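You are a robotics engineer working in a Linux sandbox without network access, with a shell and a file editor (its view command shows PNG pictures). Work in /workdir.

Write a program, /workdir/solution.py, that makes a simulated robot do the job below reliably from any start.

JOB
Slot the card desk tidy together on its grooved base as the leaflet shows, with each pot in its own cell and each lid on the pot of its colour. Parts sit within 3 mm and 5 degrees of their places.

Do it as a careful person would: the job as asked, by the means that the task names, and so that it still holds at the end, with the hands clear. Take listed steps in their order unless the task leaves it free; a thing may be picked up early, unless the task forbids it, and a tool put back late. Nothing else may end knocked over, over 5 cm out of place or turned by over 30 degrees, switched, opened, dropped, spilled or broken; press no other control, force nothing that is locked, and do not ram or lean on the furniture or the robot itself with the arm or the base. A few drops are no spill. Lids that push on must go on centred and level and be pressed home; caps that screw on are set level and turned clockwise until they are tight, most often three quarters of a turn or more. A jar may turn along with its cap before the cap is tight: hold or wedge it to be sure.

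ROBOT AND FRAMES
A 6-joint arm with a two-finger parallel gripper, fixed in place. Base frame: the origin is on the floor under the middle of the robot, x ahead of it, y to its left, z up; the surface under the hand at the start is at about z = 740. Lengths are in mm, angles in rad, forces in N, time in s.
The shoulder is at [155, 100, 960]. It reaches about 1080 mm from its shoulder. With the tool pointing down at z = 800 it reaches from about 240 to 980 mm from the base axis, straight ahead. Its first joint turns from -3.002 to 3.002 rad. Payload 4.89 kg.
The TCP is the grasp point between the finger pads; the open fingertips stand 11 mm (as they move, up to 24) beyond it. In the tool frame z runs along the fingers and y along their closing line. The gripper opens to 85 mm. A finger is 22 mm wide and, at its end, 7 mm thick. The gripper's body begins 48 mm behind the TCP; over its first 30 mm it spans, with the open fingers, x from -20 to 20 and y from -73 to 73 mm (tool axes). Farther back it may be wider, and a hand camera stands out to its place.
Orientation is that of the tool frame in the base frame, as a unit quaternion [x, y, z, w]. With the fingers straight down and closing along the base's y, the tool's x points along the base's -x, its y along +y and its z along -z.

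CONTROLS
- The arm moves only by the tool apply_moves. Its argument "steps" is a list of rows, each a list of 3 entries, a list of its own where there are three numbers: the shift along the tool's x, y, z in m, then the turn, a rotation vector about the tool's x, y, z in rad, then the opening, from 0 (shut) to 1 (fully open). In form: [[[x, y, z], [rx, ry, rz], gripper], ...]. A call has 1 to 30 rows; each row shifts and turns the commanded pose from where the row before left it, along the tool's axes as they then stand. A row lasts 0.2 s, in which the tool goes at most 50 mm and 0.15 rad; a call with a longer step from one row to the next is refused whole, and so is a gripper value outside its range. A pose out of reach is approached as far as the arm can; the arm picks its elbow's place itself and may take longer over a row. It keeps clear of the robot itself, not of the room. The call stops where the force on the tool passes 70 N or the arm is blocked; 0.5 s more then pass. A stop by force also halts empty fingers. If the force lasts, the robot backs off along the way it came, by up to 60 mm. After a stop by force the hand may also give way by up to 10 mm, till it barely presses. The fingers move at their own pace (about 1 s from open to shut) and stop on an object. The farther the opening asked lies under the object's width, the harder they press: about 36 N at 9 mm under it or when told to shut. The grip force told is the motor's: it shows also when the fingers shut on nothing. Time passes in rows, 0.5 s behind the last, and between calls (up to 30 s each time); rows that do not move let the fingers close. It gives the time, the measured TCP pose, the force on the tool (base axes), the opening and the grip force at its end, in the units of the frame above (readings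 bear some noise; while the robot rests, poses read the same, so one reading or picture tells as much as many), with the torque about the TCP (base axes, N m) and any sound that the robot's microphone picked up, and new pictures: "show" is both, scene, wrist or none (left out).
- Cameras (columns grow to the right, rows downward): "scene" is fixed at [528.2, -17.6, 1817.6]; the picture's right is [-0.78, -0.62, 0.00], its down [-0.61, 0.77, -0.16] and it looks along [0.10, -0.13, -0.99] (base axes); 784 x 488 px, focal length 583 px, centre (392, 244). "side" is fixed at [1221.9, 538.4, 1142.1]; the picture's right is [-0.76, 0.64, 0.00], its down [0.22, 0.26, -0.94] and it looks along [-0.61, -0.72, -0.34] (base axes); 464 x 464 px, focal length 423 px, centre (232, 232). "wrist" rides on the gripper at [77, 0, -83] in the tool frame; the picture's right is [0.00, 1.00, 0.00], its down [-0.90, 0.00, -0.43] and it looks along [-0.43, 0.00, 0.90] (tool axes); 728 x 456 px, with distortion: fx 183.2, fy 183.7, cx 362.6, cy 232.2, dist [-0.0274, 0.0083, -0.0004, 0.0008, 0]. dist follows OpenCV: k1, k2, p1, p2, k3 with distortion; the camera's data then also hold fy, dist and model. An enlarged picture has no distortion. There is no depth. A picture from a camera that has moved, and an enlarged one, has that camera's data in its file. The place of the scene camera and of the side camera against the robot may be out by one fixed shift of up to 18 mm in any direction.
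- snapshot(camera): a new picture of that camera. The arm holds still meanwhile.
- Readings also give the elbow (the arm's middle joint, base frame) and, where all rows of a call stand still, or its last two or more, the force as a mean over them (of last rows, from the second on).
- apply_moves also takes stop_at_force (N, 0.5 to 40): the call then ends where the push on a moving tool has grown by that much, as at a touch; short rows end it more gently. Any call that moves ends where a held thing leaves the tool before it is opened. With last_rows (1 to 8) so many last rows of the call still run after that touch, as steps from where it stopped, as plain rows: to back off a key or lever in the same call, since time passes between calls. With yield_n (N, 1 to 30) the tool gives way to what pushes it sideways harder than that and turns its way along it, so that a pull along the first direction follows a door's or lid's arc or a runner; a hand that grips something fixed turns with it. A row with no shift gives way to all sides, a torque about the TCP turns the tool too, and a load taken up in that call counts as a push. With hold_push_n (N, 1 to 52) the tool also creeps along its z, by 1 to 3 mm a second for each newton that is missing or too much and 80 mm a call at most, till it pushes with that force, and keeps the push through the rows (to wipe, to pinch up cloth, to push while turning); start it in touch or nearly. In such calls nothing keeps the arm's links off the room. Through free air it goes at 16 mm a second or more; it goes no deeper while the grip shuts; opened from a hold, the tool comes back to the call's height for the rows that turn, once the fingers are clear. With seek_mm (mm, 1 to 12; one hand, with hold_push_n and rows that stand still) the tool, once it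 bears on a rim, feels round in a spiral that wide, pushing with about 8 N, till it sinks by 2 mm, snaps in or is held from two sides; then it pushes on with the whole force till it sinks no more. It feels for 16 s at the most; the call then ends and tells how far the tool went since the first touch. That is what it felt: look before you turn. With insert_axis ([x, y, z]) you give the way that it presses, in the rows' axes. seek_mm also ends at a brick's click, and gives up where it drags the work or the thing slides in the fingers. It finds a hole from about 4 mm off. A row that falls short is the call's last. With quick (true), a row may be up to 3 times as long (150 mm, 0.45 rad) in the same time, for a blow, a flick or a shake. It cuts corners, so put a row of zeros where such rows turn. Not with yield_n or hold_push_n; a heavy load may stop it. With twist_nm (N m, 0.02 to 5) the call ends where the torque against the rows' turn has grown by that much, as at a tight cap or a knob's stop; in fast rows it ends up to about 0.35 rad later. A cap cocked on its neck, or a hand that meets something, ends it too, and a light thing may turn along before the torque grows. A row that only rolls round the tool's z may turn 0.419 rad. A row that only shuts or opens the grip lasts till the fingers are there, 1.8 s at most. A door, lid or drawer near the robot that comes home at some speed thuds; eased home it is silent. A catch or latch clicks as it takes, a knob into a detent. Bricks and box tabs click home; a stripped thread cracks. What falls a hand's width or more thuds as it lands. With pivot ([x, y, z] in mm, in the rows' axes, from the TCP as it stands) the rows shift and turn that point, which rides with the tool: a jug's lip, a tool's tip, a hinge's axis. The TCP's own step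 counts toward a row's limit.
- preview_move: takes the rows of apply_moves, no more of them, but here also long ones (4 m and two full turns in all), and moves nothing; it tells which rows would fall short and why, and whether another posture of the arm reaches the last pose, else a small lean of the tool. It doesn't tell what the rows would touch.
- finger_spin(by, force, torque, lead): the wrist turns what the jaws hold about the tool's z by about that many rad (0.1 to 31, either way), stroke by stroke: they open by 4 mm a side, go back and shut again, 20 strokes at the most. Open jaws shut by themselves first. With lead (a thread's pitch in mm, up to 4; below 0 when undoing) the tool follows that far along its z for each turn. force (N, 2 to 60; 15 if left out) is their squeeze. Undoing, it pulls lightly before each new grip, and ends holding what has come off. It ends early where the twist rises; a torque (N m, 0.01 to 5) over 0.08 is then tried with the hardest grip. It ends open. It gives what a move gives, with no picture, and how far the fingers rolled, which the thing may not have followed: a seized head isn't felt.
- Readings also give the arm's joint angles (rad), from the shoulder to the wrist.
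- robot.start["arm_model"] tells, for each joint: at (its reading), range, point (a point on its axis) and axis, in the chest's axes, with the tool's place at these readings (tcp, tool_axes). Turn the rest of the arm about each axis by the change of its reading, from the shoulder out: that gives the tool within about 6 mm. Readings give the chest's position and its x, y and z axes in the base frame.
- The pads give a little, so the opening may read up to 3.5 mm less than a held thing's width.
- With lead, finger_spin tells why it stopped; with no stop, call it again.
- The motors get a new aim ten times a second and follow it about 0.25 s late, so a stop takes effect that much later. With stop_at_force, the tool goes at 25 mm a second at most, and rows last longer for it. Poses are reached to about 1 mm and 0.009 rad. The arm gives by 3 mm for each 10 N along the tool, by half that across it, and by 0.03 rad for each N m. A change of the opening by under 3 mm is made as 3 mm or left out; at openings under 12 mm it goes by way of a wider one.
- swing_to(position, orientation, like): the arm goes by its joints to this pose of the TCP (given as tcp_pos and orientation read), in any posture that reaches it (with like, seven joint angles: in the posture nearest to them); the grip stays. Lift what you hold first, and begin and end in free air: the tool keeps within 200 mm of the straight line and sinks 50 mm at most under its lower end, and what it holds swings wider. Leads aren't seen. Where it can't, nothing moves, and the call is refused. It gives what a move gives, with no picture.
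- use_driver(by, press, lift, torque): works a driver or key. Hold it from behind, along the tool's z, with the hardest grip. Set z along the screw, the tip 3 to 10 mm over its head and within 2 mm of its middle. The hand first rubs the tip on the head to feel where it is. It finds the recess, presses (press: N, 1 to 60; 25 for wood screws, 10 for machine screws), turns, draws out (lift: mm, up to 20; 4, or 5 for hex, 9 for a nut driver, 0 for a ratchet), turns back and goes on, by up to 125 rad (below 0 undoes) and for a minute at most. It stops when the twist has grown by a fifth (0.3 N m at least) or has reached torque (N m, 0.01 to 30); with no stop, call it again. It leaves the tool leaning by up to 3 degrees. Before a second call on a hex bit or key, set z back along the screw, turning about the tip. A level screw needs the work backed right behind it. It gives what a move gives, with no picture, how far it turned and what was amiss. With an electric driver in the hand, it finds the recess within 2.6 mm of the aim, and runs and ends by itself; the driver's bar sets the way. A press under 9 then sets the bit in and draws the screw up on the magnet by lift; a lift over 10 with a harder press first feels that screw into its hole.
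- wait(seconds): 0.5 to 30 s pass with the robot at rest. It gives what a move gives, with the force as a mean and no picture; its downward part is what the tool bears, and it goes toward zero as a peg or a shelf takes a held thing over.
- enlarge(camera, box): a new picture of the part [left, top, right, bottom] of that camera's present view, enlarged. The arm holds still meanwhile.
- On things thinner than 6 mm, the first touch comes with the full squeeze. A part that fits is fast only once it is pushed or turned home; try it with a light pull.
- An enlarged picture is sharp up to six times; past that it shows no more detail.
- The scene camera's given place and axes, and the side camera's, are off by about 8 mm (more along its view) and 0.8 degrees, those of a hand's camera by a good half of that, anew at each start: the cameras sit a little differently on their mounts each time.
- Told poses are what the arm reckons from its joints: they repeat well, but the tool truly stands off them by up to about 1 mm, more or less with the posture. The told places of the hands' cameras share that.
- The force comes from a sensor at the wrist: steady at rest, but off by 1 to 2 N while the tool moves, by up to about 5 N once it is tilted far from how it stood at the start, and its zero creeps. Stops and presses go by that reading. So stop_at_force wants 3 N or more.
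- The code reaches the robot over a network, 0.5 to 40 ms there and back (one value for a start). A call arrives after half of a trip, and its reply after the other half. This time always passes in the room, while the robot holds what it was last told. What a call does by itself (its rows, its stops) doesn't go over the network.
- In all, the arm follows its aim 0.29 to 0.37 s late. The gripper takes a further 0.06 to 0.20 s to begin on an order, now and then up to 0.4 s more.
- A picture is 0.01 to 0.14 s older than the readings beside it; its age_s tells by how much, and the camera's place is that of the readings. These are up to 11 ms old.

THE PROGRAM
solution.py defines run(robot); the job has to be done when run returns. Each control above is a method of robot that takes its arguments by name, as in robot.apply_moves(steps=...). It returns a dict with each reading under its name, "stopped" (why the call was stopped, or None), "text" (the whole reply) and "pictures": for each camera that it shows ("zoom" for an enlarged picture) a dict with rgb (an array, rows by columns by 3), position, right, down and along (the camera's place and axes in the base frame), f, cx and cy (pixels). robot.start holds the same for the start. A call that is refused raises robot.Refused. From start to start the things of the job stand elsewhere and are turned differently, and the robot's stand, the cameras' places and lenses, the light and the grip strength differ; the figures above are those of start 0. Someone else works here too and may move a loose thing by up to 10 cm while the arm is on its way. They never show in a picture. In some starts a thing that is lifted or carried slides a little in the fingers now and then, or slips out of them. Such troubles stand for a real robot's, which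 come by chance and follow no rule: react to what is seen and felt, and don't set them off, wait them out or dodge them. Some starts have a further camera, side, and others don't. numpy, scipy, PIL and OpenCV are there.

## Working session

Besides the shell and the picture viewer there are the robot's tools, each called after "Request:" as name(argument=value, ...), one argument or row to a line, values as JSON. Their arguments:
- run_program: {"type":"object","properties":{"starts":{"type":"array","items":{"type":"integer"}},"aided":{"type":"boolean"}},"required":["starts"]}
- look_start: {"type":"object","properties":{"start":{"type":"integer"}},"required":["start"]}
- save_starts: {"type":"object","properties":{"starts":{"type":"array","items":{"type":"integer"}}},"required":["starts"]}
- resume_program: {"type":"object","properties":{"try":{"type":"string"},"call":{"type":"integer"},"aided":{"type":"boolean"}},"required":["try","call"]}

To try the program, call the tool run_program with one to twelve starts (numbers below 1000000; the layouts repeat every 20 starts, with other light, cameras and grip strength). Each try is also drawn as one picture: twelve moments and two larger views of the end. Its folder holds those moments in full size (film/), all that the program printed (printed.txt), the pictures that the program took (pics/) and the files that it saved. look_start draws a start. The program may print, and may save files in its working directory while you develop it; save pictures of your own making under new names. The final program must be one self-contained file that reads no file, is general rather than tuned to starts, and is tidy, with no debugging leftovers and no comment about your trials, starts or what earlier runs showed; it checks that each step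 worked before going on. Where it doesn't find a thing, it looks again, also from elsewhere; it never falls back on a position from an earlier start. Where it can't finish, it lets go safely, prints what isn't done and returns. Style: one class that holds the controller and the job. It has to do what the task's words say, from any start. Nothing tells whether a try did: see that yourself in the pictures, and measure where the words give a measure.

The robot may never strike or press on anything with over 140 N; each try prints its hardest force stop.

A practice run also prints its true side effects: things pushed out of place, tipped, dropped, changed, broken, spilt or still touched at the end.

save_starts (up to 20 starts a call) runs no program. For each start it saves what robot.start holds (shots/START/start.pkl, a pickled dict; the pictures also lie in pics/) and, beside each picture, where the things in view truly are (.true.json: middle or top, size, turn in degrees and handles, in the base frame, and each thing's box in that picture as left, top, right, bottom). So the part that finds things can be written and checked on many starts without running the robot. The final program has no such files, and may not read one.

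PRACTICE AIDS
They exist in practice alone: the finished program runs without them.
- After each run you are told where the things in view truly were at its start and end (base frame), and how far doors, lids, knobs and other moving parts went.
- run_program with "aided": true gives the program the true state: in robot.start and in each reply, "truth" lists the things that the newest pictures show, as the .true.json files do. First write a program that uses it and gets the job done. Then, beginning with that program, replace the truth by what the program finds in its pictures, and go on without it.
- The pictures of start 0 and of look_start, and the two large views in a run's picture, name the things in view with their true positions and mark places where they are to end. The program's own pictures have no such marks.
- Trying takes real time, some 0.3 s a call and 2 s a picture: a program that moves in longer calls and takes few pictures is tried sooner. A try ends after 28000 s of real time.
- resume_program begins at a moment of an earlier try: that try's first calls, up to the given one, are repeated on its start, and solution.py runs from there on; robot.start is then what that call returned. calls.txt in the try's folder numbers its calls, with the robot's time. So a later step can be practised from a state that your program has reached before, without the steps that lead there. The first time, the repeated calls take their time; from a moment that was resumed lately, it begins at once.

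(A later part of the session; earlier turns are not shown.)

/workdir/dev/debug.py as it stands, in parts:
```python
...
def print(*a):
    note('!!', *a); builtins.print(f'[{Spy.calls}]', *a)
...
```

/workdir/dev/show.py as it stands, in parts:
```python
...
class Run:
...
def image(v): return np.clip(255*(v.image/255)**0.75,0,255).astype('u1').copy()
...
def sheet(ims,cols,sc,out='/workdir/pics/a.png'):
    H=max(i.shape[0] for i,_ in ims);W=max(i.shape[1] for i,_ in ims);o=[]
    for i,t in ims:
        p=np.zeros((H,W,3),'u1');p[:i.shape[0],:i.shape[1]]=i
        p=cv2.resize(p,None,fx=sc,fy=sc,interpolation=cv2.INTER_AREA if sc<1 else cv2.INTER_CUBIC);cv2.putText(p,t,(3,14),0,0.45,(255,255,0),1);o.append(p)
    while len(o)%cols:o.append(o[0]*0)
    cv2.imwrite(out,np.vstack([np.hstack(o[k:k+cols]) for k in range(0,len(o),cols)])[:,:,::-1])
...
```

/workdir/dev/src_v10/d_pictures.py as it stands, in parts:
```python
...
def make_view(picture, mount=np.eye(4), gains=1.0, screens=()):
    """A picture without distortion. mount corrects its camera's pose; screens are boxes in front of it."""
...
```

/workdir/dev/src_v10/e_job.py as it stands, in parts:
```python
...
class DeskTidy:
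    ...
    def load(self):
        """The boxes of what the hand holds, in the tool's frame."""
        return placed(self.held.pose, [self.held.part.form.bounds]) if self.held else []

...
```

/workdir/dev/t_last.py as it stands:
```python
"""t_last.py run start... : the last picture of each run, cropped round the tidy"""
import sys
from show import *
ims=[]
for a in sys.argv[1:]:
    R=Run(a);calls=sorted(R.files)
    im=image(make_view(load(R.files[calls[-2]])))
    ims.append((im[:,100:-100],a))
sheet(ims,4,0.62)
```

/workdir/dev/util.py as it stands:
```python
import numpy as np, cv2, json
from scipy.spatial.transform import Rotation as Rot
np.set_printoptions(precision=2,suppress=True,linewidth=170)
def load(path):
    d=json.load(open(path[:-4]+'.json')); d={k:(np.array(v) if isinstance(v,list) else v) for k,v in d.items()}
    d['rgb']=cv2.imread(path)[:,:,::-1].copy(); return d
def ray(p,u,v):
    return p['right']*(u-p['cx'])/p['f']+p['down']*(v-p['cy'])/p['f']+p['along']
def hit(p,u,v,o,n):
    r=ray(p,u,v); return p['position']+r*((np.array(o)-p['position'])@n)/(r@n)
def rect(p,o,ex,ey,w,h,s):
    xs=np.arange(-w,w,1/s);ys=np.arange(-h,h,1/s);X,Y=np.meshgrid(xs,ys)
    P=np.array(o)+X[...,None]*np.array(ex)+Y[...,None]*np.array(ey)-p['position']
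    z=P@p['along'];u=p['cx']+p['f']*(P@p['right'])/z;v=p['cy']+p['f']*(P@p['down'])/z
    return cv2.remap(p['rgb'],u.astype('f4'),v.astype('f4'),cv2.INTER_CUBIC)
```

Request:
run_program(
  starts=[46,47,48,49,50,51,52,53,54,55,58,59],
)

```text
start 46: the program ran to its end; ended at 786 s after 455 calls; force stops 0; side effects: none; picture: runs/041_start46/film.png
truly, at the start (base frame, mm): grooved base middle [782.0, -121.0, 749.0], turned -130.0 degrees; long card wall middle [985.0, 30.0, 775.0], turned -131.0 degrees; long card wall middle [1011.0, 8.0, 775.0], turned -131.0 degrees; long card wall middle [1037.0, -15.0, 775.0], turned -131.0 degrees; short card wall middle [883.0, 119.0, 770.0], turned -131.0 degrees; short card wall middle [908.0, 97.0, 770.0], turned -131.0 degrees; short card wall middle [934.0, 75.0, 770.0], turned -131.0 degrees; short card wall middle [960.0, 52.0, 770.0], turned -131.0 degrees; teal card pot middle [511.0, -426.0, 795.0], turned 27.0 degrees; orange card pot middle [512.0, -155.0, 779.0], turned 70.0 degrees; blue card pot middle [610.0, -299.0, 778.0], turned -134.0 degrees; blue card lid middle [533.0, -327.0, 762.0], turned 180.0 degrees; red card pot middle [704.0, -457.0, 769.0], turned -178.0 degrees; red card lid middle [431.0, -231.0, 753.0], turned 9.0 degrees; yellow card pot middle [697.0, -259.0, 778.0], turned -174.0 degrees; yellow card lid middle [371.0, -279.0, 753.0], turned 144.0 degrees
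truly, at the end (base frame, mm): grooved base middle [778.0, -123.0, 749.0], turned -131.0 degrees; long card wall middle [816.0, -155.0, 774.0], turned -131.0 degrees; long card wall middle [778.0, -122.0, 774.0], turned -131.0 degrees; long card wall middle [740.0, -90.0, 774.0], turned -131.0 degrees; short card wall middle [827.0, -65.0, 779.0], turned 140.0 degrees; short card wall middle [794.0, -103.0, 779.0], turned 140.0 degrees; short card wall middle [762.0, -141.0, 779.0], turned 140.0 degrees; short card wall middle [729.0, -179.0, 779.0], turned 139.0 degrees; teal card pot middle [829.0, -100.0, 804.0], turned -130.0 degrees; orange card pot middle [796.0, -138.0, 797.0], turned -130.0 degrees; blue card pot middle [764.0, -177.0, 787.0], turned -41.0 degrees; blue card lid middle [763.0, -176.0, 823.0], turned 49.0 degrees; red card pot middle [791.0, -68.0, 787.0], turned 140.0 degrees; red card lid middle [791.0, -67.0, 823.0], turned 140.0 degrees; yellow card pot middle [759.0, -105.0, 787.0], turned 140.0 degrees; yellow card lid middle [759.0, -106.0, 823.0], turned -130.0 degrees
The desk tidy is complete.

start 47: the program ran to its end; ended at 970 s after 540 calls; force stops 0; side effects: none; picture: runs/041_start47/film.png
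truly, at the start (base frame, mm): grooved base middle [670.0, -142.0, 749.0], turned -131.0 degrees; long card wall middle [894.0, 8.0, 775.0], turned -138.0 degrees; long card wall middle [917.0, -17.0, 775.0], turned -138.0 degrees; long card wall middle [940.0, -42.0, 775.0], turned -138.0 degrees; short card wall middle [803.0, 109.0, 770.0], turned -138.0 degrees; short card wall middle [826.0, 84.0, 770.0], turned -138.0 degrees; short card wall middle [848.0, 59.0, 770.0], turned -138.0 degrees; short card wall middle [871.0, 34.0, 770.0], turned -138.0 degrees; teal card pot middle [290.0, -318.0, 786.0], turned -2.0 degrees; orange card pot middle [735.0, -270.0, 779.0], turned -57.0 degrees; blue card pot middle [504.0, -334.0, 778.0], turned -134.0 degrees; blue card lid middle [637.0, 10.0, 753.0], turned -23.0 degrees; red card pot middle [551.0, -285.0, 778.0], turned -145.0 degrees; red card lid middle [590.0, -402.0, 762.0], turned -112.0 degrees; yellow card pot middle [556.0, -572.0, 769.0], turned -45.0 degrees; yellow card lid middle [433.0, -532.0, 762.0], turned -130.0 degrees
truly, at the end (base frame, mm): grooved base middle [671.0, -141.0, 749.0], turned -131.0 degrees; long card wall middle [708.0, -174.0, 774.0], turned -131.0 degrees; long card wall middle [671.0, -142.0, 774.0], turned -131.0 degrees; long card wall middle [633.0, -109.0, 774.0], turned -131.0 degrees; short card wall middle [719.0, -85.0, 779.0], turned 139.0 degrees; short card wall middle [687.0, -123.0, 779.0], turned 139.0 degrees; short card wall middle [654.0, -160.0, 779.0], turned 139.0 degrees; short card wall middle [621.0, -198.0, 779.0], turned 139.0 degrees; teal card pot middle [721.0, -120.0, 804.0], turned -132.0 degrees; orange card pot middle [689.0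, -157.0, 797.0], turned 139.0 degrees; blue card pot middle [657.0, -196.0, 787.0], turned 48.0 degrees; blue card lid middle [657.0, -195.0, 823.0], turned 138.0 degrees; red card pot middle [684.0, -86.0, 787.0], turned -41.0 degrees; red card lid middle [684.0, -86.0, 823.0], turned -41.0 degrees; yellow card pot middle [651.0, -125.0, 787.0], turned -131.0 degrees; yellow card lid middle [651.0, -125.0, 823.0], turned -41.0 degrees
yellow pot: it slipped out of the fingers
yellow pot: it needs another hold
The desk tidy is complete.

start 48: the program ran to its end; ended at 1103 s after 610 calls; force stops 0; side effects: none; picture: runs/041_start48/film.png
truly, at the start (base frame, mm): grooved base middle [671.0, -137.0, 749.0], turned -139.0 degrees; long card wall middle [880.0, -2.0, 775.0], turned -130.0 degrees; long card wall middle [906.0, -24.0, 775.0], turned -130.0 degrees; long card wall middle [932.0, -46.0, 775.0], turned -130.0 degrees; short card wall middle [776.0, 85.0, 770.0], turned -130.0 degrees; short card wall middle [802.0, 63.0, 770.0], turned -130.0 degrees; short card wall middle [828.0, 41.0, 770.0], turned -130.0 degrees; short card wall middle [854.0, 20.0, 770.0], turned -130.0 degrees; teal card pot middle [585.0, -447.0, 792.0], turned 83.0 degrees; orange card pot middle [391.0, -208.0, 779.0], turned -146.0 degrees; blue card pot middle [504.0, -334.0, 778.0], turned -134.0 degrees; blue card lid middle [552.0, -40.0, 753.0], turned 31.0 degrees; red card pot middle [478.0, -164.0, 774.0], turned 179.0 degrees; red card lid middle [328.0, -289.0, 753.0], turned 128.0 degrees; yellow card pot middle [290.0, -459.0, 769.0], turned 34.0 degrees; yellow card lid middle [644.0, -376.0, 759.0], turned 48.0 degrees
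truly, at the end (base frame, mm): grooved base middle [672.0, -135.0, 749.0], turned -139.0 degrees; long card wall middle [704.0, -174.0, 774.0], turned -139.0 degrees; long card wall middle [672.0, -136.0, 774.0], turned -139.0 degrees; long card wall middle [639.0, -98.0, 774.0], turned -139.0 degrees; short card wall middle [729.0, -86.0, 779.0], turned -49.0 degrees; short card wall middle [691.0, -119.0, 779.0], turned -49.0 degrees; short card wall middle [653.0, -152.0, 779.0], turned -49.0 degrees; short card wall middle [615.0, -185.0, 779.0], turned 131.0 degrees; teal card pot middle [727.0, -122.0, 804.0], turned -139.0 degrees; orange card pot middle [689.0, -155.0, 797.0], turned 41.0 degrees; blue card pot middle [650.0, -188.0, 787.0], turned -139.0 degrees; blue card lid middle [651.0, -188.0, 823.0], turned -140.0 degrees; red card pot middle [694.0, -83.0, 787.0], turned -139.0 degrees; red card lid middle [693.0, -84.0, 823.0], turned 131.0 degrees; yellow card pot middle [656.0, -117.0, 787.0], turned 131.0 degrees; yellow card lid middle [656.0, -117.0, 823.0], turned 131.0 degrees
short wall 3: it slipped out of the fingers
short wall 3: it slipped out of the fingers
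short wall 3: it is not seen in its place
yellow pot: it slipped out of the fingers
red lid: it has shifted
The desk tidy is complete.

start 49: the program ran to its end; ended at 886 s after 489 calls; force stops 0; side effects: none; picture: runs/041_start49/film.png
truly, at the start (base frame, mm): grooved base middle [491.0, -495.0, 749.0], turned -170.0 degrees; long card wall middle [740.0, -528.0, 775.0], turned -179.0 degrees; long card wall middle [740.0, -562.0, 775.0], turned -179.0 degrees; long card wall middle [740.0, -596.0, 775.0], turned -179.0 degrees; short card wall middle [738.0, -392.0, 770.0], turned -179.0 degrees; short card wall middle [738.0, -426.0, 770.0], turned -179.0 degrees; short card wall middle [739.0, -460.0, 770.0], turned -179.0 degrees; short card wall middle [739.0, -494.0, 770.0], turned -179.0 degrees; teal card pot middle [134.0, -547.0, 795.0], turned 4.0 degrees; orange card pot middle [202.0, -765.0, 779.0], turned 13.0 degrees; blue card pot middle [220.0, -493.0, 778.0], turned -179.0 degrees; blue card lid middle [218.0, -308.0, 753.0], turned -56.0 degrees; red card pot middle [305.0, -312.0, 769.0], turned -103.0 degrees; red card lid middle [398.0, -361.0, 753.0], turned 169.0 degrees; yellow card pot middle [2.0, -536.0, 774.0], turned -24.0 degrees; yellow card lid middle [64.0, -377.0, 762.0], turned -154.0 degrees
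truly, at the end (base frame, mm): grooved base middle [489.0, -495.0, 749.0], turned -171.0 degrees; long card wall middle [497.0, -544.0, 774.0], turned -171.0 degrees; long card wall middle [489.0, -494.0, 774.0], turned -171.0 degrees; long card wall middle [481.0, -445.0, 774.0], turned -171.0 degrees; short card wall middle [563.0, -482.0, 779.0], turned 100.0 degrees; short card wall middle [514.0, -490.0, 779.0], turned 99.0 degrees; short card wall middle [464.0, -498.0, 779.0], turned 99.0 degrees; short card wall middle [415.0, -507.0, 779.0], turned 99.0 degrees; teal card pot middle [542.0, -511.0, 804.0], turned -171.0 degrees; orange card pot middle [493.0, -519.0, 797.0], turned -171.0 degrees; blue card pot middle [443.0, -528.0, 787.0], turned -81.0 degrees; blue card lid middle [443.0, -527.0, 823.0], turned 99.0 degrees; red card pot middle [534.0, -461.0, 787.0], turned 100.0 degrees; red card lid middle [534.0, -461.0, 823.0], turned -170.0 degrees; yellow card pot middle [486.0, -469.0, 787.0], turned -171.0 degrees; yellow card lid middle [486.0, -468.0, 823.0], turned -81.0 degrees
yellow pot: it has shifted
The desk tidy is complete.

start 50: the program ran to its end; ended at 779 s after 462 calls; force stops 0; side effects: none; picture: runs/041_start50/film.png
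truly, at the start (base frame, mm): grooved base middle [673.0, -165.0, 749.0], turned -131.0 degrees; long card wall middle [873.0, -11.0, 775.0], turned -134.0 degrees; long card wall middle [898.0, -35.0, 775.0], turned -134.0 degrees; long card wall middle [922.0, -59.0, 775.0], turned -134.0 degrees; short card wall middle [776.0, 83.0, 770.0], turned -134.0 degrees; short card wall middle [800.0, 60.0, 770.0], turned -134.0 degrees; short card wall middle [824.0, 36.0, 770.0], turned -134.0 degrees; short card wall middle [849.0, 12.0, 770.0], turned -134.0 degrees; teal card pot middle [554.0, -263.0, 795.0], turned -6.0 degrees; orange card pot middle [436.0, -296.0, 788.0], turned 44.0 degrees; blue card pot middle [504.0, -335.0, 778.0], turned -134.0 degrees; blue card lid middle [355.0, -254.0, 753.0], turned 87.0 degrees; red card pot middle [468.0, -141.0, 769.0], turned -120.0 degrees; red card lid middle [252.0, -420.0, 753.0], turned 71.0 degrees; yellow card pot middle [592.0, -529.0, 769.0], turned 160.0 degrees; yellow card lid middle [324.0, -331.0, 759.0], turned -145.0 degrees
truly, at the end (base frame, mm): grooved base middle [674.0, -164.0, 749.0], turned -131.0 degrees; long card wall middle [712.0, -198.0, 774.0], turned -131.0 degrees; long card wall middle [674.0, -164.0, 774.0], turned -131.0 degrees; long card wall middle [637.0, -131.0, 774.0], turned -131.0 degrees; short card wall middle [724.0, -108.0, 779.0], turned 138.0 degrees; short card wall middle [691.0, -145.0, 779.0], turned 138.0 degrees; short card wall middle [658.0, -183.0, 779.0], turned 138.0 degrees; short card wall middle [624.0, -221.0, 779.0], turned -42.0 degrees; teal card pot middle [726.0, -142.0, 804.0], turned 139.0 degrees; orange card pot middle [693.0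, -180.0, 797.0], turned -131.0 degrees; blue card pot middle [659.0, -218.0, 787.0], turned -41.0 degrees; blue card lid middle [659.0, -217.0, 823.0], turned -41.0 degrees; red card pot middle [688.0, -109.0, 787.0], turned 138.0 degrees; red card lid middle [689.0, -109.0, 823.0], turned 138.0 degrees; yellow card pot middle [656.0, -147.0, 787.0], turned 49.0 degrees; yellow card lid middle [657.0, -147.0, 823.0], turned -41.0 degrees
The desk tidy is complete.

start 51: the program ran to its end; ended at 833 s after 484 calls; force stops 0; side effects: none; picture: runs/041_start51/film.png
truly, at the start (base frame, mm): grooved base middle [724.0, -59.0, 749.0], turned -129.0 degrees; long card wall middle [907.0, 94.0, 775.0], turned -140.0 degrees; long card wall middle [929.0, 68.0, 775.0], turned -140.0 degrees; long card wall middle [951.0, 42.0, 775.0], turned -140.0 degrees; short card wall middle [819.0, 197.0, 770.0], turned -140.0 degrees; short card wall middle [841.0, 172.0, 770.0], turned -140.0 degrees; short card wall middle [863.0, 146.0, 770.0], turned -140.0 degrees; short card wall middle [885.0, 120.0, 770.0], turned -140.0 degrees; teal card pot middle [418.0, -107.0, 786.0], turned -17.0 degrees; orange card pot middle [510.0, -398.0, 788.0], turned 135.0 degrees; blue card pot middle [539.0, -229.0, 778.0], turned -134.0 degrees; blue card lid middle [680.0, 109.0, 753.0], turned -140.0 degrees; red card pot middle [690.0, -401.0, 769.0], turned 5.0 degrees; red card lid middle [330.0, -190.0, 753.0], turned -79.0 degrees; yellow card pot middle [343.0, -320.0, 775.0], turned -60.0 degrees; yellow card lid middle [376.0, -413.0, 753.0], turned -120.0 degrees
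truly, at the end (base frame, mm): grooved base middle [722.0, -62.0, 749.0], turned -129.0 degrees; long card wall middle [761.0, -93.0, 774.0], turned -129.0 degrees; long card wall middle [722.0, -62.0, 774.0], turned -129.0 degrees; long card wall middle [683.0, -30.0, 774.0], turned -129.0 degrees; short card wall middle [769.0, -4.0, 779.0], turned -39.0 degrees; short card wall middle [738.0, -42.0, 779.0], turned 141.0 degrees; short card wall middle [706.0, -81.0, 779.0], turned 141.0 degrees; short card wall middle [674.0, -120.0, 779.0], turned 141.0 degrees; teal card pot middle [773.0, -39.0, 804.0], turned 141.0 degrees; orange card pot middle [743.0, -77.0, 797.0], turned -39.0 degrees; blue card pot middle [710.0, -117.0, 787.0], turned -39.0 degrees; blue card lid middle [710.0, -117.0, 823.0], turned 51.0 degrees; red card pot middle [734.0, -6.0, 787.0], turned -39.0 degrees; red card lid middle [734.0, -6.0, 823.0], turned -129.0 degrees; yellow card pot middle [703.0, -46.0, 787.0], turned -39.0 degrees; yellow card lid middle [703.0, -46.0, 823.0], turned -39.0 degrees
The desk tidy is complete.

start 52: the program ran to its end; ended at 834 s after 462 calls; force stops 0; side effects: none; picture: runs/041_start52/film.png
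truly, at the start (base frame, mm): grooved base middle [790.0, -121.0, 749.0], turned -131.0 degrees; long card wall middle [990.0, 37.0, 775.0], turned -136.0 degrees; long card wall middle [1013.0, 13.0, 775.0], turned -136.0 degrees; long card wall middle [1037.0, -12.0, 775.0], turned -136.0 degrees; short card wall middle [896.0, 135.0, 770.0], turned -136.0 degrees; short card wall middle [919.0, 111.0, 770.0], turned -136.0 degrees; short card wall middle [943.0, 86.0, 770.0], turned -136.0 degrees; short card wall middle [966.0, 62.0, 770.0], turned -136.0 degrees; teal card pot middle [453.0, -353.0, 795.0], turned -32.0 degrees; orange card pot middle [534.0, -139.0, 779.0], turned -28.0 degrees; blue card pot middle [629.0, -300.0, 778.0], turned -137.0 degrees; blue card lid middle [678.0, -367.0, 762.0], turned 153.0 degrees; red card pot middle [556.0, -435.0, 778.0], turned 81.0 degrees; red card lid middle [648.0, -56.0, 753.0], turned -139.0 degrees; yellow card pot middle [364.0, -318.0, 769.0], turned -61.0 degrees; yellow card lid middle [500.0, -567.0, 753.0], turned -152.0 degrees
truly, at the end (base frame, mm): grooved base middle [789.0, -121.0, 749.0], turned -131.0 degrees; long card wall middle [827.0, -154.0, 774.0], turned -131.0 degrees; long card wall middle [789.0, -121.0, 774.0], turned -131.0 degrees; long card wall middle [751.0, -88.0, 774.0], turned -130.0 degrees; short card wall middle [838.0, -64.0, 779.0], turned 140.0 degrees; short card wall middle [805.0, -102.0, 779.0], turned 139.0 degrees; short card wall middle [773.0, -140.0, 779.0], turned 140.0 degrees; short card wall middle [740.0, -178.0, 779.0], turned 139.0 degrees; teal card pot middle [841.0, -99.0, 804.0], turned 140.0 degrees; orange card pot middle [808.0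, -137.0, 797.0], turned 139.0 degrees; blue card pot middle [776.0, -177.0, 787.0], turned -41.0 degrees; blue card lid middle [776.0, -176.0, 823.0], turned -41.0 degrees; red card pot middle [802.0, -66.0, 787.0], turned -40.0 degrees; red card lid middle [802.0, -67.0, 823.0], turned -40.0 degrees; yellow card pot middle [770.0, -105.0, 787.0], turned -40.0 degrees; yellow card lid middle [771.0, -105.0, 823.0], turned -41.0 degrees
blue pot: the fingers missed it
The desk tidy is complete.

start 53: the program ran to its end; ended at 1114 s after 617 calls; force stops 0; side effects: none; picture: runs/041_start53/film.png
truly, at the start (base frame, mm): grooved base middle [630.0, -95.0, 749.0], turned -136.0 degrees; long card wall middle [856.0, 37.0, 775.0], turned -131.0 degrees; long card wall middle [882.0, 14.0, 775.0], turned -131.0 degrees; long card wall middle [907.0, -8.0, 775.0], turned -131.0 degrees; short card wall middle [754.0, 127.0, 770.0], turned -131.0 degrees; short card wall middle [780.0, 104.0, 770.0], turned -131.0 degrees; short card wall middle [805.0, 82.0, 770.0], turned -131.0 degrees; short card wall middle [831.0, 59.0, 770.0], turned -131.0 degrees; teal card pot middle [548.0, -380.0, 795.0], turned 131.0 degrees; orange card pot middle [441.0, -437.0, 788.0], turned -69.0 degrees; blue card pot middle [469.0, -299.0, 778.0], turned -134.0 degrees; blue card lid middle [684.0, -219.0, 753.0], turned -161.0 degrees; red card pot middle [569.0, -519.0, 769.0], turned -85.0 degrees; red card lid middle [440.0, -88.0, 753.0], turned -165.0 degrees; yellow card pot middle [561.0, -293.0, 778.0], turned -2.0 degrees; yellow card lid middle [280.0, -303.0, 758.0], turned 130.0 degrees
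truly, at the end (base frame, mm): grooved base middle [628.0, -97.0, 749.0], turned -136.0 degrees; long card wall middle [663.0, -132.0, 774.0], turned -136.0 degrees; long card wall middle [628.0, -96.0, 774.0], turned -136.0 degrees; long card wall middle [593.0, -61.0, 774.0], turned -136.0 degrees; short card wall middle [682.0, -44.0, 779.0], turned -46.0 degrees; short card wall middle [646.0, -79.0, 779.0], turned 134.0 degrees; short card wall middle [610.0, -114.0, 779.0], turned 134.0 degrees; short card wall middle [574.0, -149.0, 779.0], turned 134.0 degrees; teal card pot middle [682.0, -80.0, 804.0], turned -46.0 degrees; orange card pot middle [645.0, -115.0, 797.0], turned -136.0 degrees; blue card pot middle [610.0, -150.0, 787.0], turned 44.0 degrees; blue card lid middle [610.0, -149.0, 823.0], turned 44.0 degrees; red card pot middle [647.0, -44.0, 787.0], turned -136.0 degrees; red card lid middle [646.0, -44.0, 823.0], turned 134.0 degrees; yellow card pot middle [610.0, -79.0, 787.0], turned -135.0 degrees; yellow card lid middle [610.0, -79.0, 823.0], turned -135.0 degrees
short wall 3: it slipped out of the fingers
short wall 3: it needs another hold
orange pot: it slipped out of the fingers
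green lid: it is not seen in its place
The desk tidy is complete.

start 54: the program ran to its end; ended at 810 s after 456 calls; force stops 0; side effects: none; picture: runs/041_start54/film.png
truly, at the start (base frame, mm): grooved base middle [808.0, -173.0, 749.0], turned -140.0 degrees; long card wall middle [997.0, -35.0, 775.0], turned -134.0 degrees; long card wall middle [1021.0, -59.0, 775.0], turned -134.0 degrees; long card wall middle [1046.0, -82.0, 775.0], turned -134.0 degrees; short card wall middle [899.0, 60.0, 770.0], turned -134.0 degrees; short card wall middle [924.0, 36.0, 770.0], turned -134.0 degrees; short card wall middle [948.0, 12.0, 770.0], turned -134.0 degrees; short card wall middle [973.0, -11.0, 770.0], turned -134.0 degrees; teal card pot middle [510.0, -234.0, 786.0], turned 159.0 degrees; orange card pot middle [856.0, -305.0, 779.0], turned -164.0 degrees; blue card pot middle [610.0, -370.0, 778.0], turned -134.0 degrees; blue card lid middle [653.0, -306.0, 762.0], turned 66.0 degrees; red card pot middle [637.0, -459.0, 778.0], turned 112.0 degrees; red card lid middle [594.0, -560.0, 761.0], turned 28.0 degrees; yellow card pot middle [739.0, -25.0, 769.0], turned 146.0 degrees; yellow card lid middle [378.0, -360.0, 753.0], turned -136.0 degrees
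truly, at the end (base frame, mm): grooved base middle [806.0, -175.0, 749.0], turned -140.0 degrees; long card wall middle [838.0, -214.0, 774.0], turned -140.0 degrees; long card wall middle [806.0, -175.0, 774.0], turned -140.0 degrees; long card wall middle [775.0, -136.0, 774.0], turned -140.0 degrees; short card wall middle [864.0, -127.0, 779.0], turned -51.0 degrees; short card wall middle [826.0, -159.0, 779.0], turned -51.0 degrees; short card wall middle [787.0, -191.0, 779.0], turned 129.0 degrees; short card wall middle [748.0, -223.0, 779.0], turned 129.0 degrees; teal card pot middle [862.0, -162.0, 804.0], turned -51.0 degrees; orange card pot middle [823.0, -194.0, 797.0], turned 40.0 degrees; blue card pot middle [783.0, -227.0, 787.0], turned -141.0 degrees; blue card lid middle [783.0, -227.0, 823.0], turned -141.0 degrees; red card pot middle [829.0, -124.0, 787.0], turned -50.0 degrees; red card lid middle [829.0, -124.0, 823.0], turned 40.0 degrees; yellow card pot middle [791.0, -155.0, 787.0], turned -51.0 degrees; yellow card lid middle [791.0, -155.0, 823.0], turned 129.0 degrees
yellow pot: the fingers missed it
The desk tidy is complete.

start 55: the program ran to its end; ended at 810 s after 464 calls; force stops 0; side effects: none; picture: runs/041_start55/film.png
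truly, at the start (base frame, mm): grooved base middle [670.0, -97.0, 749.0], turned -136.0 degrees; long card wall middle [876.0, 64.0, 775.0], turned -141.0 degrees; long card wall middle [897.0, 38.0, 775.0], turned -141.0 degrees; long card wall middle [918.0, 11.0, 775.0], turned -141.0 degrees; short card wall middle [790.0, 170.0, 770.0], turned -141.0 degrees; short card wall middle [812.0, 143.0, 770.0], turned -141.0 degrees; short card wall middle [833.0, 117.0, 770.0], turned -141.0 degrees; short card wall middle [854.0, 91.0, 770.0], turned -141.0 degrees; teal card pot middle [320.0, -189.0, 786.0], turned -51.0 degrees; orange card pot middle [706.0, -281.0, 779.0], turned -163.0 degrees; blue card pot middle [504.0, -264.0, 778.0], turned -134.0 degrees; blue card lid middle [544.0, -23.0, 753.0], turned -18.0 degrees; red card pot middle [276.0, -424.0, 769.0], turned -148.0 degrees; red card lid middle [427.0, -520.0, 753.0], turned -80.0 degrees; yellow card pot middle [578.0, -238.0, 778.0], turned -148.0 degrees; yellow card lid middle [504.0, -469.0, 754.0], turned -74.0 degrees
truly, at the end (base frame, mm): grooved base middle [673.0, -97.0, 749.0], turned -136.0 degrees; long card wall middle [708.0, -133.0, 774.0], turned -136.0 degrees; long card wall middle [673.0, -97.0, 774.0], turned -136.0 degrees; long card wall middle [638.0, -61.0, 774.0], turned -136.0 degrees; short card wall middle [727.0, -45.0, 779.0], turned -46.0 degrees; short card wall middle [691.0, -79.0, 779.0], turned -46.0 degrees; short card wall middle [655.0, -114.0, 779.0], turned 134.0 degrees; short card wall middle [619.0, -149.0, 779.0], turned 134.0 degrees; teal card pot middle [727.0, -80.0, 804.0], turned 134.0 degrees; orange card pot middle [692.0, -115.0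, 797.0], turned 44.0 degrees; blue card pot middle [655.0, -151.0, 787.0], turned 134.0 degrees; blue card lid middle [655.0, -151.0, 823.0], turned 134.0 degrees; red card pot middle [692.0, -45.0, 787.0], turned -136.0 degrees; red card lid middle [692.0, -44.0, 823.0], turned -136.0 degrees; yellow card pot middle [656.0, -79.0, 787.0], turned -136.0 degrees; yellow card lid middle [656.0, -79.0, 823.0], turned -136.0 degrees
The desk tidy is complete.

start 58: the program ran to its end; ended at 876 s after 473 calls; force stops 0; side effects: none; picture: runs/041_start58/film.png
truly, at the start (base frame, mm): grooved base middle [711.0, -43.0, 749.0], turned -135.0 degrees; long card wall middle [926.0, 111.0, 775.0], turned -144.0 degrees; long card wall middle [946.0, 84.0, 775.0], turned -144.0 degrees; long card wall middle [966.0, 57.0, 775.0], turned -144.0 degrees; short card wall middle [846.0, 221.0, 770.0], turned -144.0 degrees; short card wall middle [866.0, 194.0, 770.0], turned -144.0 degrees; short card wall middle [886.0, 166.0, 770.0], turned -144.0 degrees; short card wall middle [906.0, 139.0, 770.0], turned -144.0 degrees; teal card pot middle [438.0, -76.0, 786.0], turned 159.0 degrees; orange card pot middle [823.0, -177.0, 779.0], turned -46.0 degrees; blue card pot middle [544.0, -229.0, 778.0], turned -135.0 degrees; blue card lid middle [557.0, -318.0, 762.0], turned 143.0 degrees; red card pot middle [487.0, -369.0, 778.0], turned -152.0 degrees; red card lid middle [666.0, -246.0, 762.0], turned 177.0 degrees; yellow card pot middle [661.0, 106.0, 769.0], turned 178.0 degrees; yellow card lid middle [631.0, -167.0, 762.0], turned 113.0 degrees
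truly, at the end (base frame, mm): grooved base middle [709.0, -46.0, 749.0], turned -135.0 degrees; long card wall middle [745.0, -82.0, 774.0], turned -135.0 degrees; long card wall middle [710.0, -46.0, 774.0], turned -135.0 degrees; long card wall middle [674.0, -10.0, 774.0], turned -135.0 degrees; short card wall middle [763.0, 7.0, 779.0], turned -45.0 degrees; short card wall middle [727.0, -28.0, 779.0], turned -45.0 degrees; short card wall middle [692.0, -64.0, 779.0], turned -45.0 degrees; short card wall middle [657.0, -99.0, 779.0], turned 134.0 degrees; teal card pot middle [763.0, -28.0, 804.0], turned -45.0 degrees; orange card pot middle [728.0, -64.0, 797.0], turned 135.0 degrees; blue card pot middle [691.0, -100.0, 787.0], turned 44.0 degrees; blue card lid middle [692.0, -100.0, 823.0], turned -46.0 degrees; red card pot middle [728.0, 7.0, 787.0], turned -135.0 degrees; red card lid middle [728.0, 6.0, 823.0], turned 135.0 degrees; yellow card pot middle [692.0, -29.0, 787.0], turned -45.0 degrees; yellow card lid middle [693.0, -29.0, 823.0], turned 45.0 degrees
green lid: it is not seen in its place
The desk tidy is complete.

start 59: the program ran to its end; ended at 794 s after 465 calls; force stops 0; side effects: none; picture: runs/041_start59/film.png
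truly, at the start (base frame, mm): grooved base middle [712.0, -161.0, 749.0], turned -134.0 degrees; long card wall middle [923.0, -32.0, 775.0], turned -134.0 degrees; long card wall middle [948.0, -56.0, 775.0], turned -134.0 degrees; long card wall middle [972.0, -79.0, 775.0], turned -134.0 degrees; short card wall middle [825.0, 62.0, 770.0], turned -134.0 degrees; short card wall middle [850.0, 38.0, 770.0], turned -134.0 degrees; short card wall middle [874.0, 15.0, 770.0], turned -134.0 degrees; short card wall middle [899.0, -9.0, 770.0], turned -134.0 degrees; teal card pot middle [443.0, -639.0, 786.0], turned -161.0 degrees; orange card pot middle [646.0, -423.0, 788.0], turned 30.0 degrees; blue card pot middle [540.0, -370.0, 778.0], turned -134.0 degrees; blue card lid middle [519.0, -137.0, 753.0], turned -7.0 degrees; red card pot middle [342.0, -341.0, 769.0], turned 68.0 degrees; red card lid middle [862.0, -251.0, 753.0], turned 135.0 degrees; yellow card pot middle [291.0, -481.0, 769.0], turned 168.0 degrees; yellow card lid middle [448.0, -457.0, 762.0], turned -136.0 degrees
truly, at the end (base frame, mm): grooved base middle [711.0, -162.0, 749.0], turned -134.0 degrees; long card wall middle [746.0, -198.0, 774.0], turned -134.0 degrees; long card wall middle [710.0, -163.0, 774.0], turned -134.0 degrees; long card wall middle [675.0, -128.0, 774.0], turned -134.0 degrees; short card wall middle [763.0, -109.0, 779.0], turned 136.0 degrees; short card wall middle [728.0, -145.0, 779.0], turned 136.0 degrees; short card wall middle [693.0, -180.0, 779.0], turned 136.0 degrees; short card wall middle [658.0, -216.0, 779.0], turned 136.0 degrees; teal card pot middle [763.0, -144.0, 804.0], turned 46.0 degrees; orange card pot middle [727.0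, -180.0, 797.0], turned -134.0 degrees; blue card pot middle [692.0, -216.0, 787.0], turned -44.0 degrees; blue card lid middle [692.0, -215.0, 823.0], turned 136.0 degrees; red card pot middle [727.0, -109.0, 787.0], turned 136.0 degrees; red card lid middle [728.0, -109.0, 823.0], turned -134.0 degrees; yellow card pot middle [692.0, -145.0, 787.0], turned 136.0 degrees; yellow card lid middle [692.0, -144.0, 823.0], turned -44.0 degrees
The desk tidy is complete.
```

```bash
cd /workdir; cmp solution.py dev/solution_final_v10.py && echo same; ls runs/041_start53 runs/041_start53/film; cat runs/041_start53/printed.txt; cat dev/t_end.py | head -40; cd dev; python3 t_last.py 41_46 41_47 41_48 41_49 41_50 41_51 41_52 41_53 41_54 41_55 41_58 41_59
```

```text
same
runs/041_start53:
calls.txt
film
film.png
pics
printed.txt
solution.py

runs/041_start53/film:
00_0s.png
01_44s.png
02_84s.png
03_123s.png
04_175s.png
05_252s.png
06_342s.png
07_471s.png
08_663s.png
09_822s.png
10_967s.png
11_1114s.png
short wall 3: it slipped out of the fingers
short wall 3: it needs another hold
orange pot: it slipped out of the fingers
green lid: it is not seen in its place
The desk tidy is complete.
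import sys, pickle, time, os
sys.path.insert(0, '/workdir/dev/src'); os.chdir('/tmp')
from e_job import *
np.set_printoptions(precision=2, suppress=True, linewidth=170)
def setup(run, start, name):
    s = DeskTidy(Record(start=pickle.load(open(f'/workdir/shots/{start}/start.pkl', 'rb'))))
    d = pickle.load(open(f'/workdir/runs/{run}_start{start}/log.pkl', 'rb'))
    s.base, s.rack, s.leaflet, s.board = d['base'], d['rack'], d['leaflet'], d['board']
    for part, y in zip(sorted(s.parts[:7], key=lambda wall: wall.form is LONG_WALL), LANES):
        part.pose, part.sure = s.rack @ flat(0, y, 0), True
    for part in s.parts:
        if part.name == name: break
        part.pose, part.seated = s.base @ part.place, True
    return s, d, part
if __name__ == '__main__':
    s, d, part = setup('034', int(sys.argv[1]), 'back long wall')
    grips = part.form.grips
    part.pose = None
    seating = s.placings(part, grips).min(0)
    for e in [e for e in d['log'] if e['caller'] == 'search' and abs(e['pose'][2, 0]) > 0.9][1::2][:6]:
        part.pose = e['pose']
        taking = s.pickings(part, part.pose, grips)
        total = taking + seating
        k = total.argmin()
        print('rack axes', apply(inverse(s.rack), centre(part)), 'slots towards', (inverse(s.rack) @ part.pose)[:3, 2], 'takeable', np.isfinite(taking).sum(), 'min', taking.min().round(1), 'direct', np.isfinite(total).sum(), total.min().round(1), grips[k].pose[:3, 3], grips[k].pose[:3, 2], taking[k].round(1), seating[k].round(1))

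    for e in [e for e in d['log'] if e['caller'] == 'search' and abs(e['pose'][2, 0]) > 0.9][1::2][:3]:
        part.pose = e['pose']; t = time.time(); s.setbacks = 5
        g = s.choose_grip(part); print('grip', g.pose[:3, 3], g.pose[:3, 2], round(time.time() - t, 1))
        r, c = s.choose_rest(part, g, seating); print('  rest', r.site.on_base, r.pose[:3, 3], 'slots', r.pose[:3, 2], 'cost', round(c, 1))
```

View /workdir/pics/a.png

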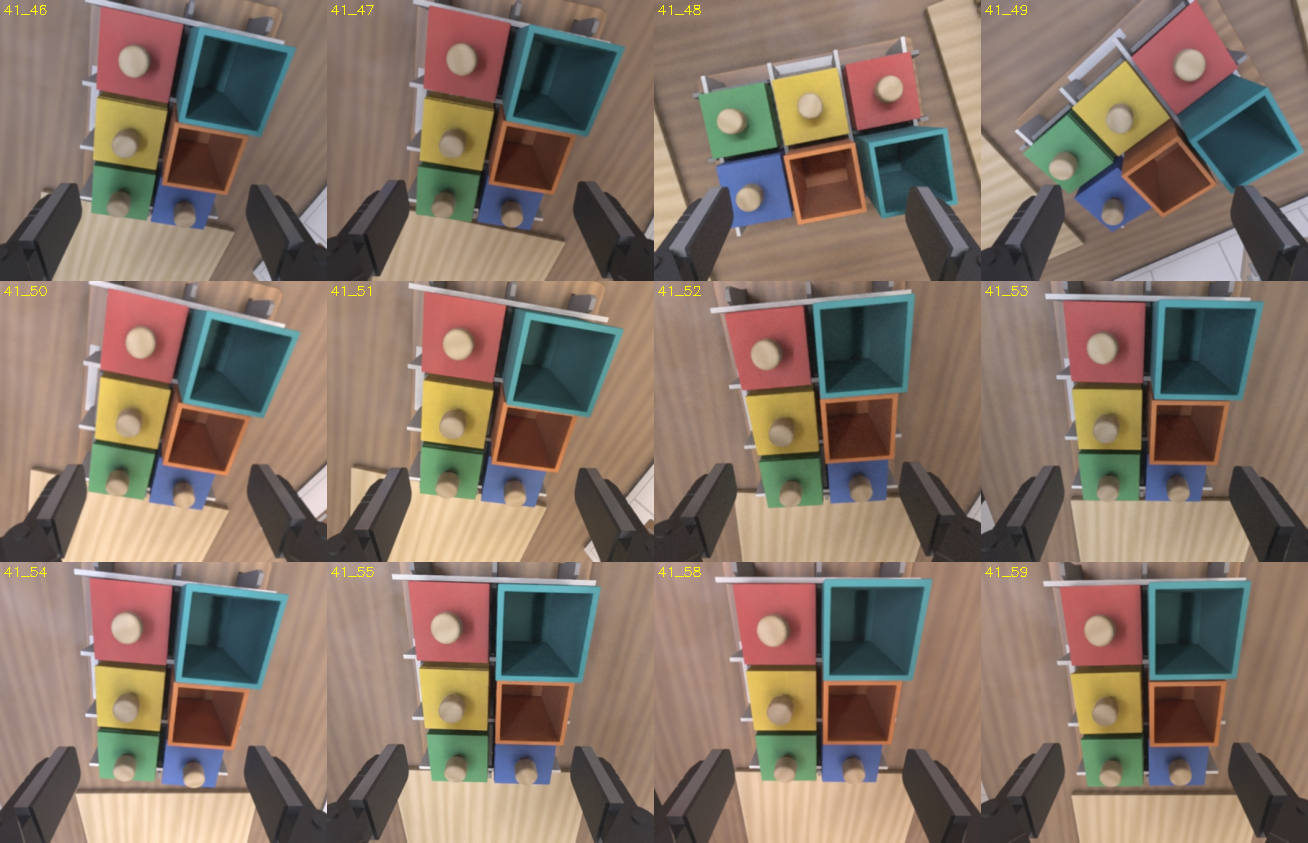

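```bash
cd /workdir/dev; cat > t_meas.py <<'E'
import numpy as np
# base x y yaw | 3 long | 4 short | teal orange blue bluelid red redlid yellow yellowlid  (x y yaw); heights were all nominal
D='''46 778 -123 -131 816 -155 -131 778 -122 -131 740 -90 -131 827 -65 140 794 -103 140 762 -141 140 729 -179 139 829 -100 -130 796 -138 -130 764 -177 -41 763 -176 49 791 -68 140 791 -67 140 759 -105 140 759 -106 -130
47 671 -141 -131 708 -174 -131 671 -142 -131 633 -109 -131 719 -85 139 687 -123 139 654 -160 139 621 -198 139 721 -120 -132 689 -157 139 657 -196 48 657 -195 138 684 -86 -41 684 -86 -41 651 -125 -131 651 -125 -41
48 672 -135 -139 704 -174 -139 672 -136 -139 639 -98 -139 729 -86 -49 691 -119 -49 653 -152 -49 615 -185 131 727 -122 -139 689 -155 41 650 -188 -139 651 -188 -140 694 -83 -139 693 -84 131 656 -117 131 656 -117 131
49 489 -495 -171 497 -544 -171 489 -494 -171 481 -445 -171 563 -482 100 514 -490 99 464 -498 99 415 -507 99 542 -511 -171 493 -519 -171 443 -528 -81 443 -527 99 534 -461 100 534 -461 -170 486 -469 -171 486 -468 -81
50 674 -164 -131 712 -198 -131 674 -164 -131 637 -131 -131 724 -108 138 691 -145 138 658 -183 138 624 -221 -42 726 -142 139 693 -180 -131 659 -218 -41 659 -217 -41 688 -109 138 689 -109 138 656 -147 49 657 -147 -41
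51 722 -62 -129 761 -93 -129 722 -62 -129 683 -30 -129 769 -4 -39 738 -42 141 706 -81 141 674 -120 141 773 -39 141 743 -77 -39 710 -117 -39 710 -117 51 734 -6 -39 734 -6 -129 703 -46 -39 703 -46 -39
52 789 -121 -131 827 -154 -131 789 -121 -131 751 -88 -130 838 -64 140 805 -102 139 773 -140 140 740 -178 139 841 -99 140 808 -137 139 776 -177 -41 776 -176 -41 802 -66 -40 802 -67 -40 770 -105 -40 771 -105 -41
53 628 -97 -136 663 -132 -136 628 -96 -136 593 -61 -136 682 -44 -46 646 -79 134 610 -114 134 574 -149 134 682 -80 -46 645 -115 -136 610 -150 44 610 -149 44 647 -44 -136 646 -44 134 610 -79 -135 610 -79 -135
54 806 -175 -140 838 -214 -140 806 -175 -140 775 -136 -140 864 -127 -51 826 -159 -51 787 -191 129 748 -223 129 862 -162 -51 823 -194 40 783 -227 -141 783 -227 -141 829 -124 -50 829 -124 40 791 -155 -51 791 -155 129
55 673 -97 -136 708 -133 -136 673 -97 -136 638 -61 -136 727 -45 -46 691 -79 -46 655 -114 134 619 -149 134 727 -80 134 692 -115 44 655 -151 134 655 -151 134 692 -45 -136 692 -44 -136 656 -79 -136 656 -79 -136
58 709 -46 -135 745 -82 -135 710 -46 -135 674 -10 -135 763 7 -45 727 -28 -45 692 -64 -45 657 -99 134 763 -28 -45 728 -64 135 691 -100 44 692 -100 -46 728 7 -135 728 6 135 692 -29 -45 693 -29 45
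59 711 -162 -134 746 -198 -134 710 -163 -134 675 -128 -134 763 -109 136 728 -145 136 693 -180 136 658 -216 136 763 -144 46 727 -180 -134 692 -216 -44 692 -215 136 727 -109 136 728 -109 -134 692 -145 136 692 -144 -44'''
P=np.array([(0,50),(0,0),(0,-50),(-75,0),(-25,0),(25,0),(75,0),(-50,25),(0,25),(50,25),(50,25),(-50,-25),(-50,-25),(0,-25),(0,-25)])
def check(D):
    for l in D.splitlines():
        v=np.array(l.split(),float);r=v[1:].reshape(-1,3);b,r=r[0],r[1:];a=np.radians(b[2])
        loc=(r[:,:2]-b[:2])@np.array([[np.cos(a),-np.sin(a)],[np.sin(a),np.cos(a)]])
        d=np.linalg.norm(loc-P,axis=1);t=np.abs((r[:,2]-b[2]+45)%90-45)
        print(int(v[0]),'worst %.1f mm, %.0f deg'%(d.max(),t.max()))
if __name__=='__main__': check(D)
E
python3 t_meas.py
python3 - <<'E'
from show import *
ims=[]
for a in ('41_53','41_58'):
    R=Run(a);calls=sorted(R.files)
    for c in calls[-4:]:
        ims.append((image(make_view(load(R.files[c])))[:,100:-100],f'{a} {c}'))
sheet(ims,4,0.75)
E
```

```text
46 worst 2.1 mm, 1 deg
47 worst 1.7 mm, 1 deg
48 worst 1.5 mm, 1 deg
49 worst 2.5 mm, 1 deg
50 worst 2.0 mm, 1 deg
51 worst 1.7 mm, 0 deg
52 worst 2.1 mm, 1 deg
53 worst 1.0 mm, 1 deg
54 worst 1.6 mm, 1 deg
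55 worst 1.6 mm, 0 deg
58 worst 1.8 mm, 1 deg
59 worst 2.3 mm, 0 deg
```

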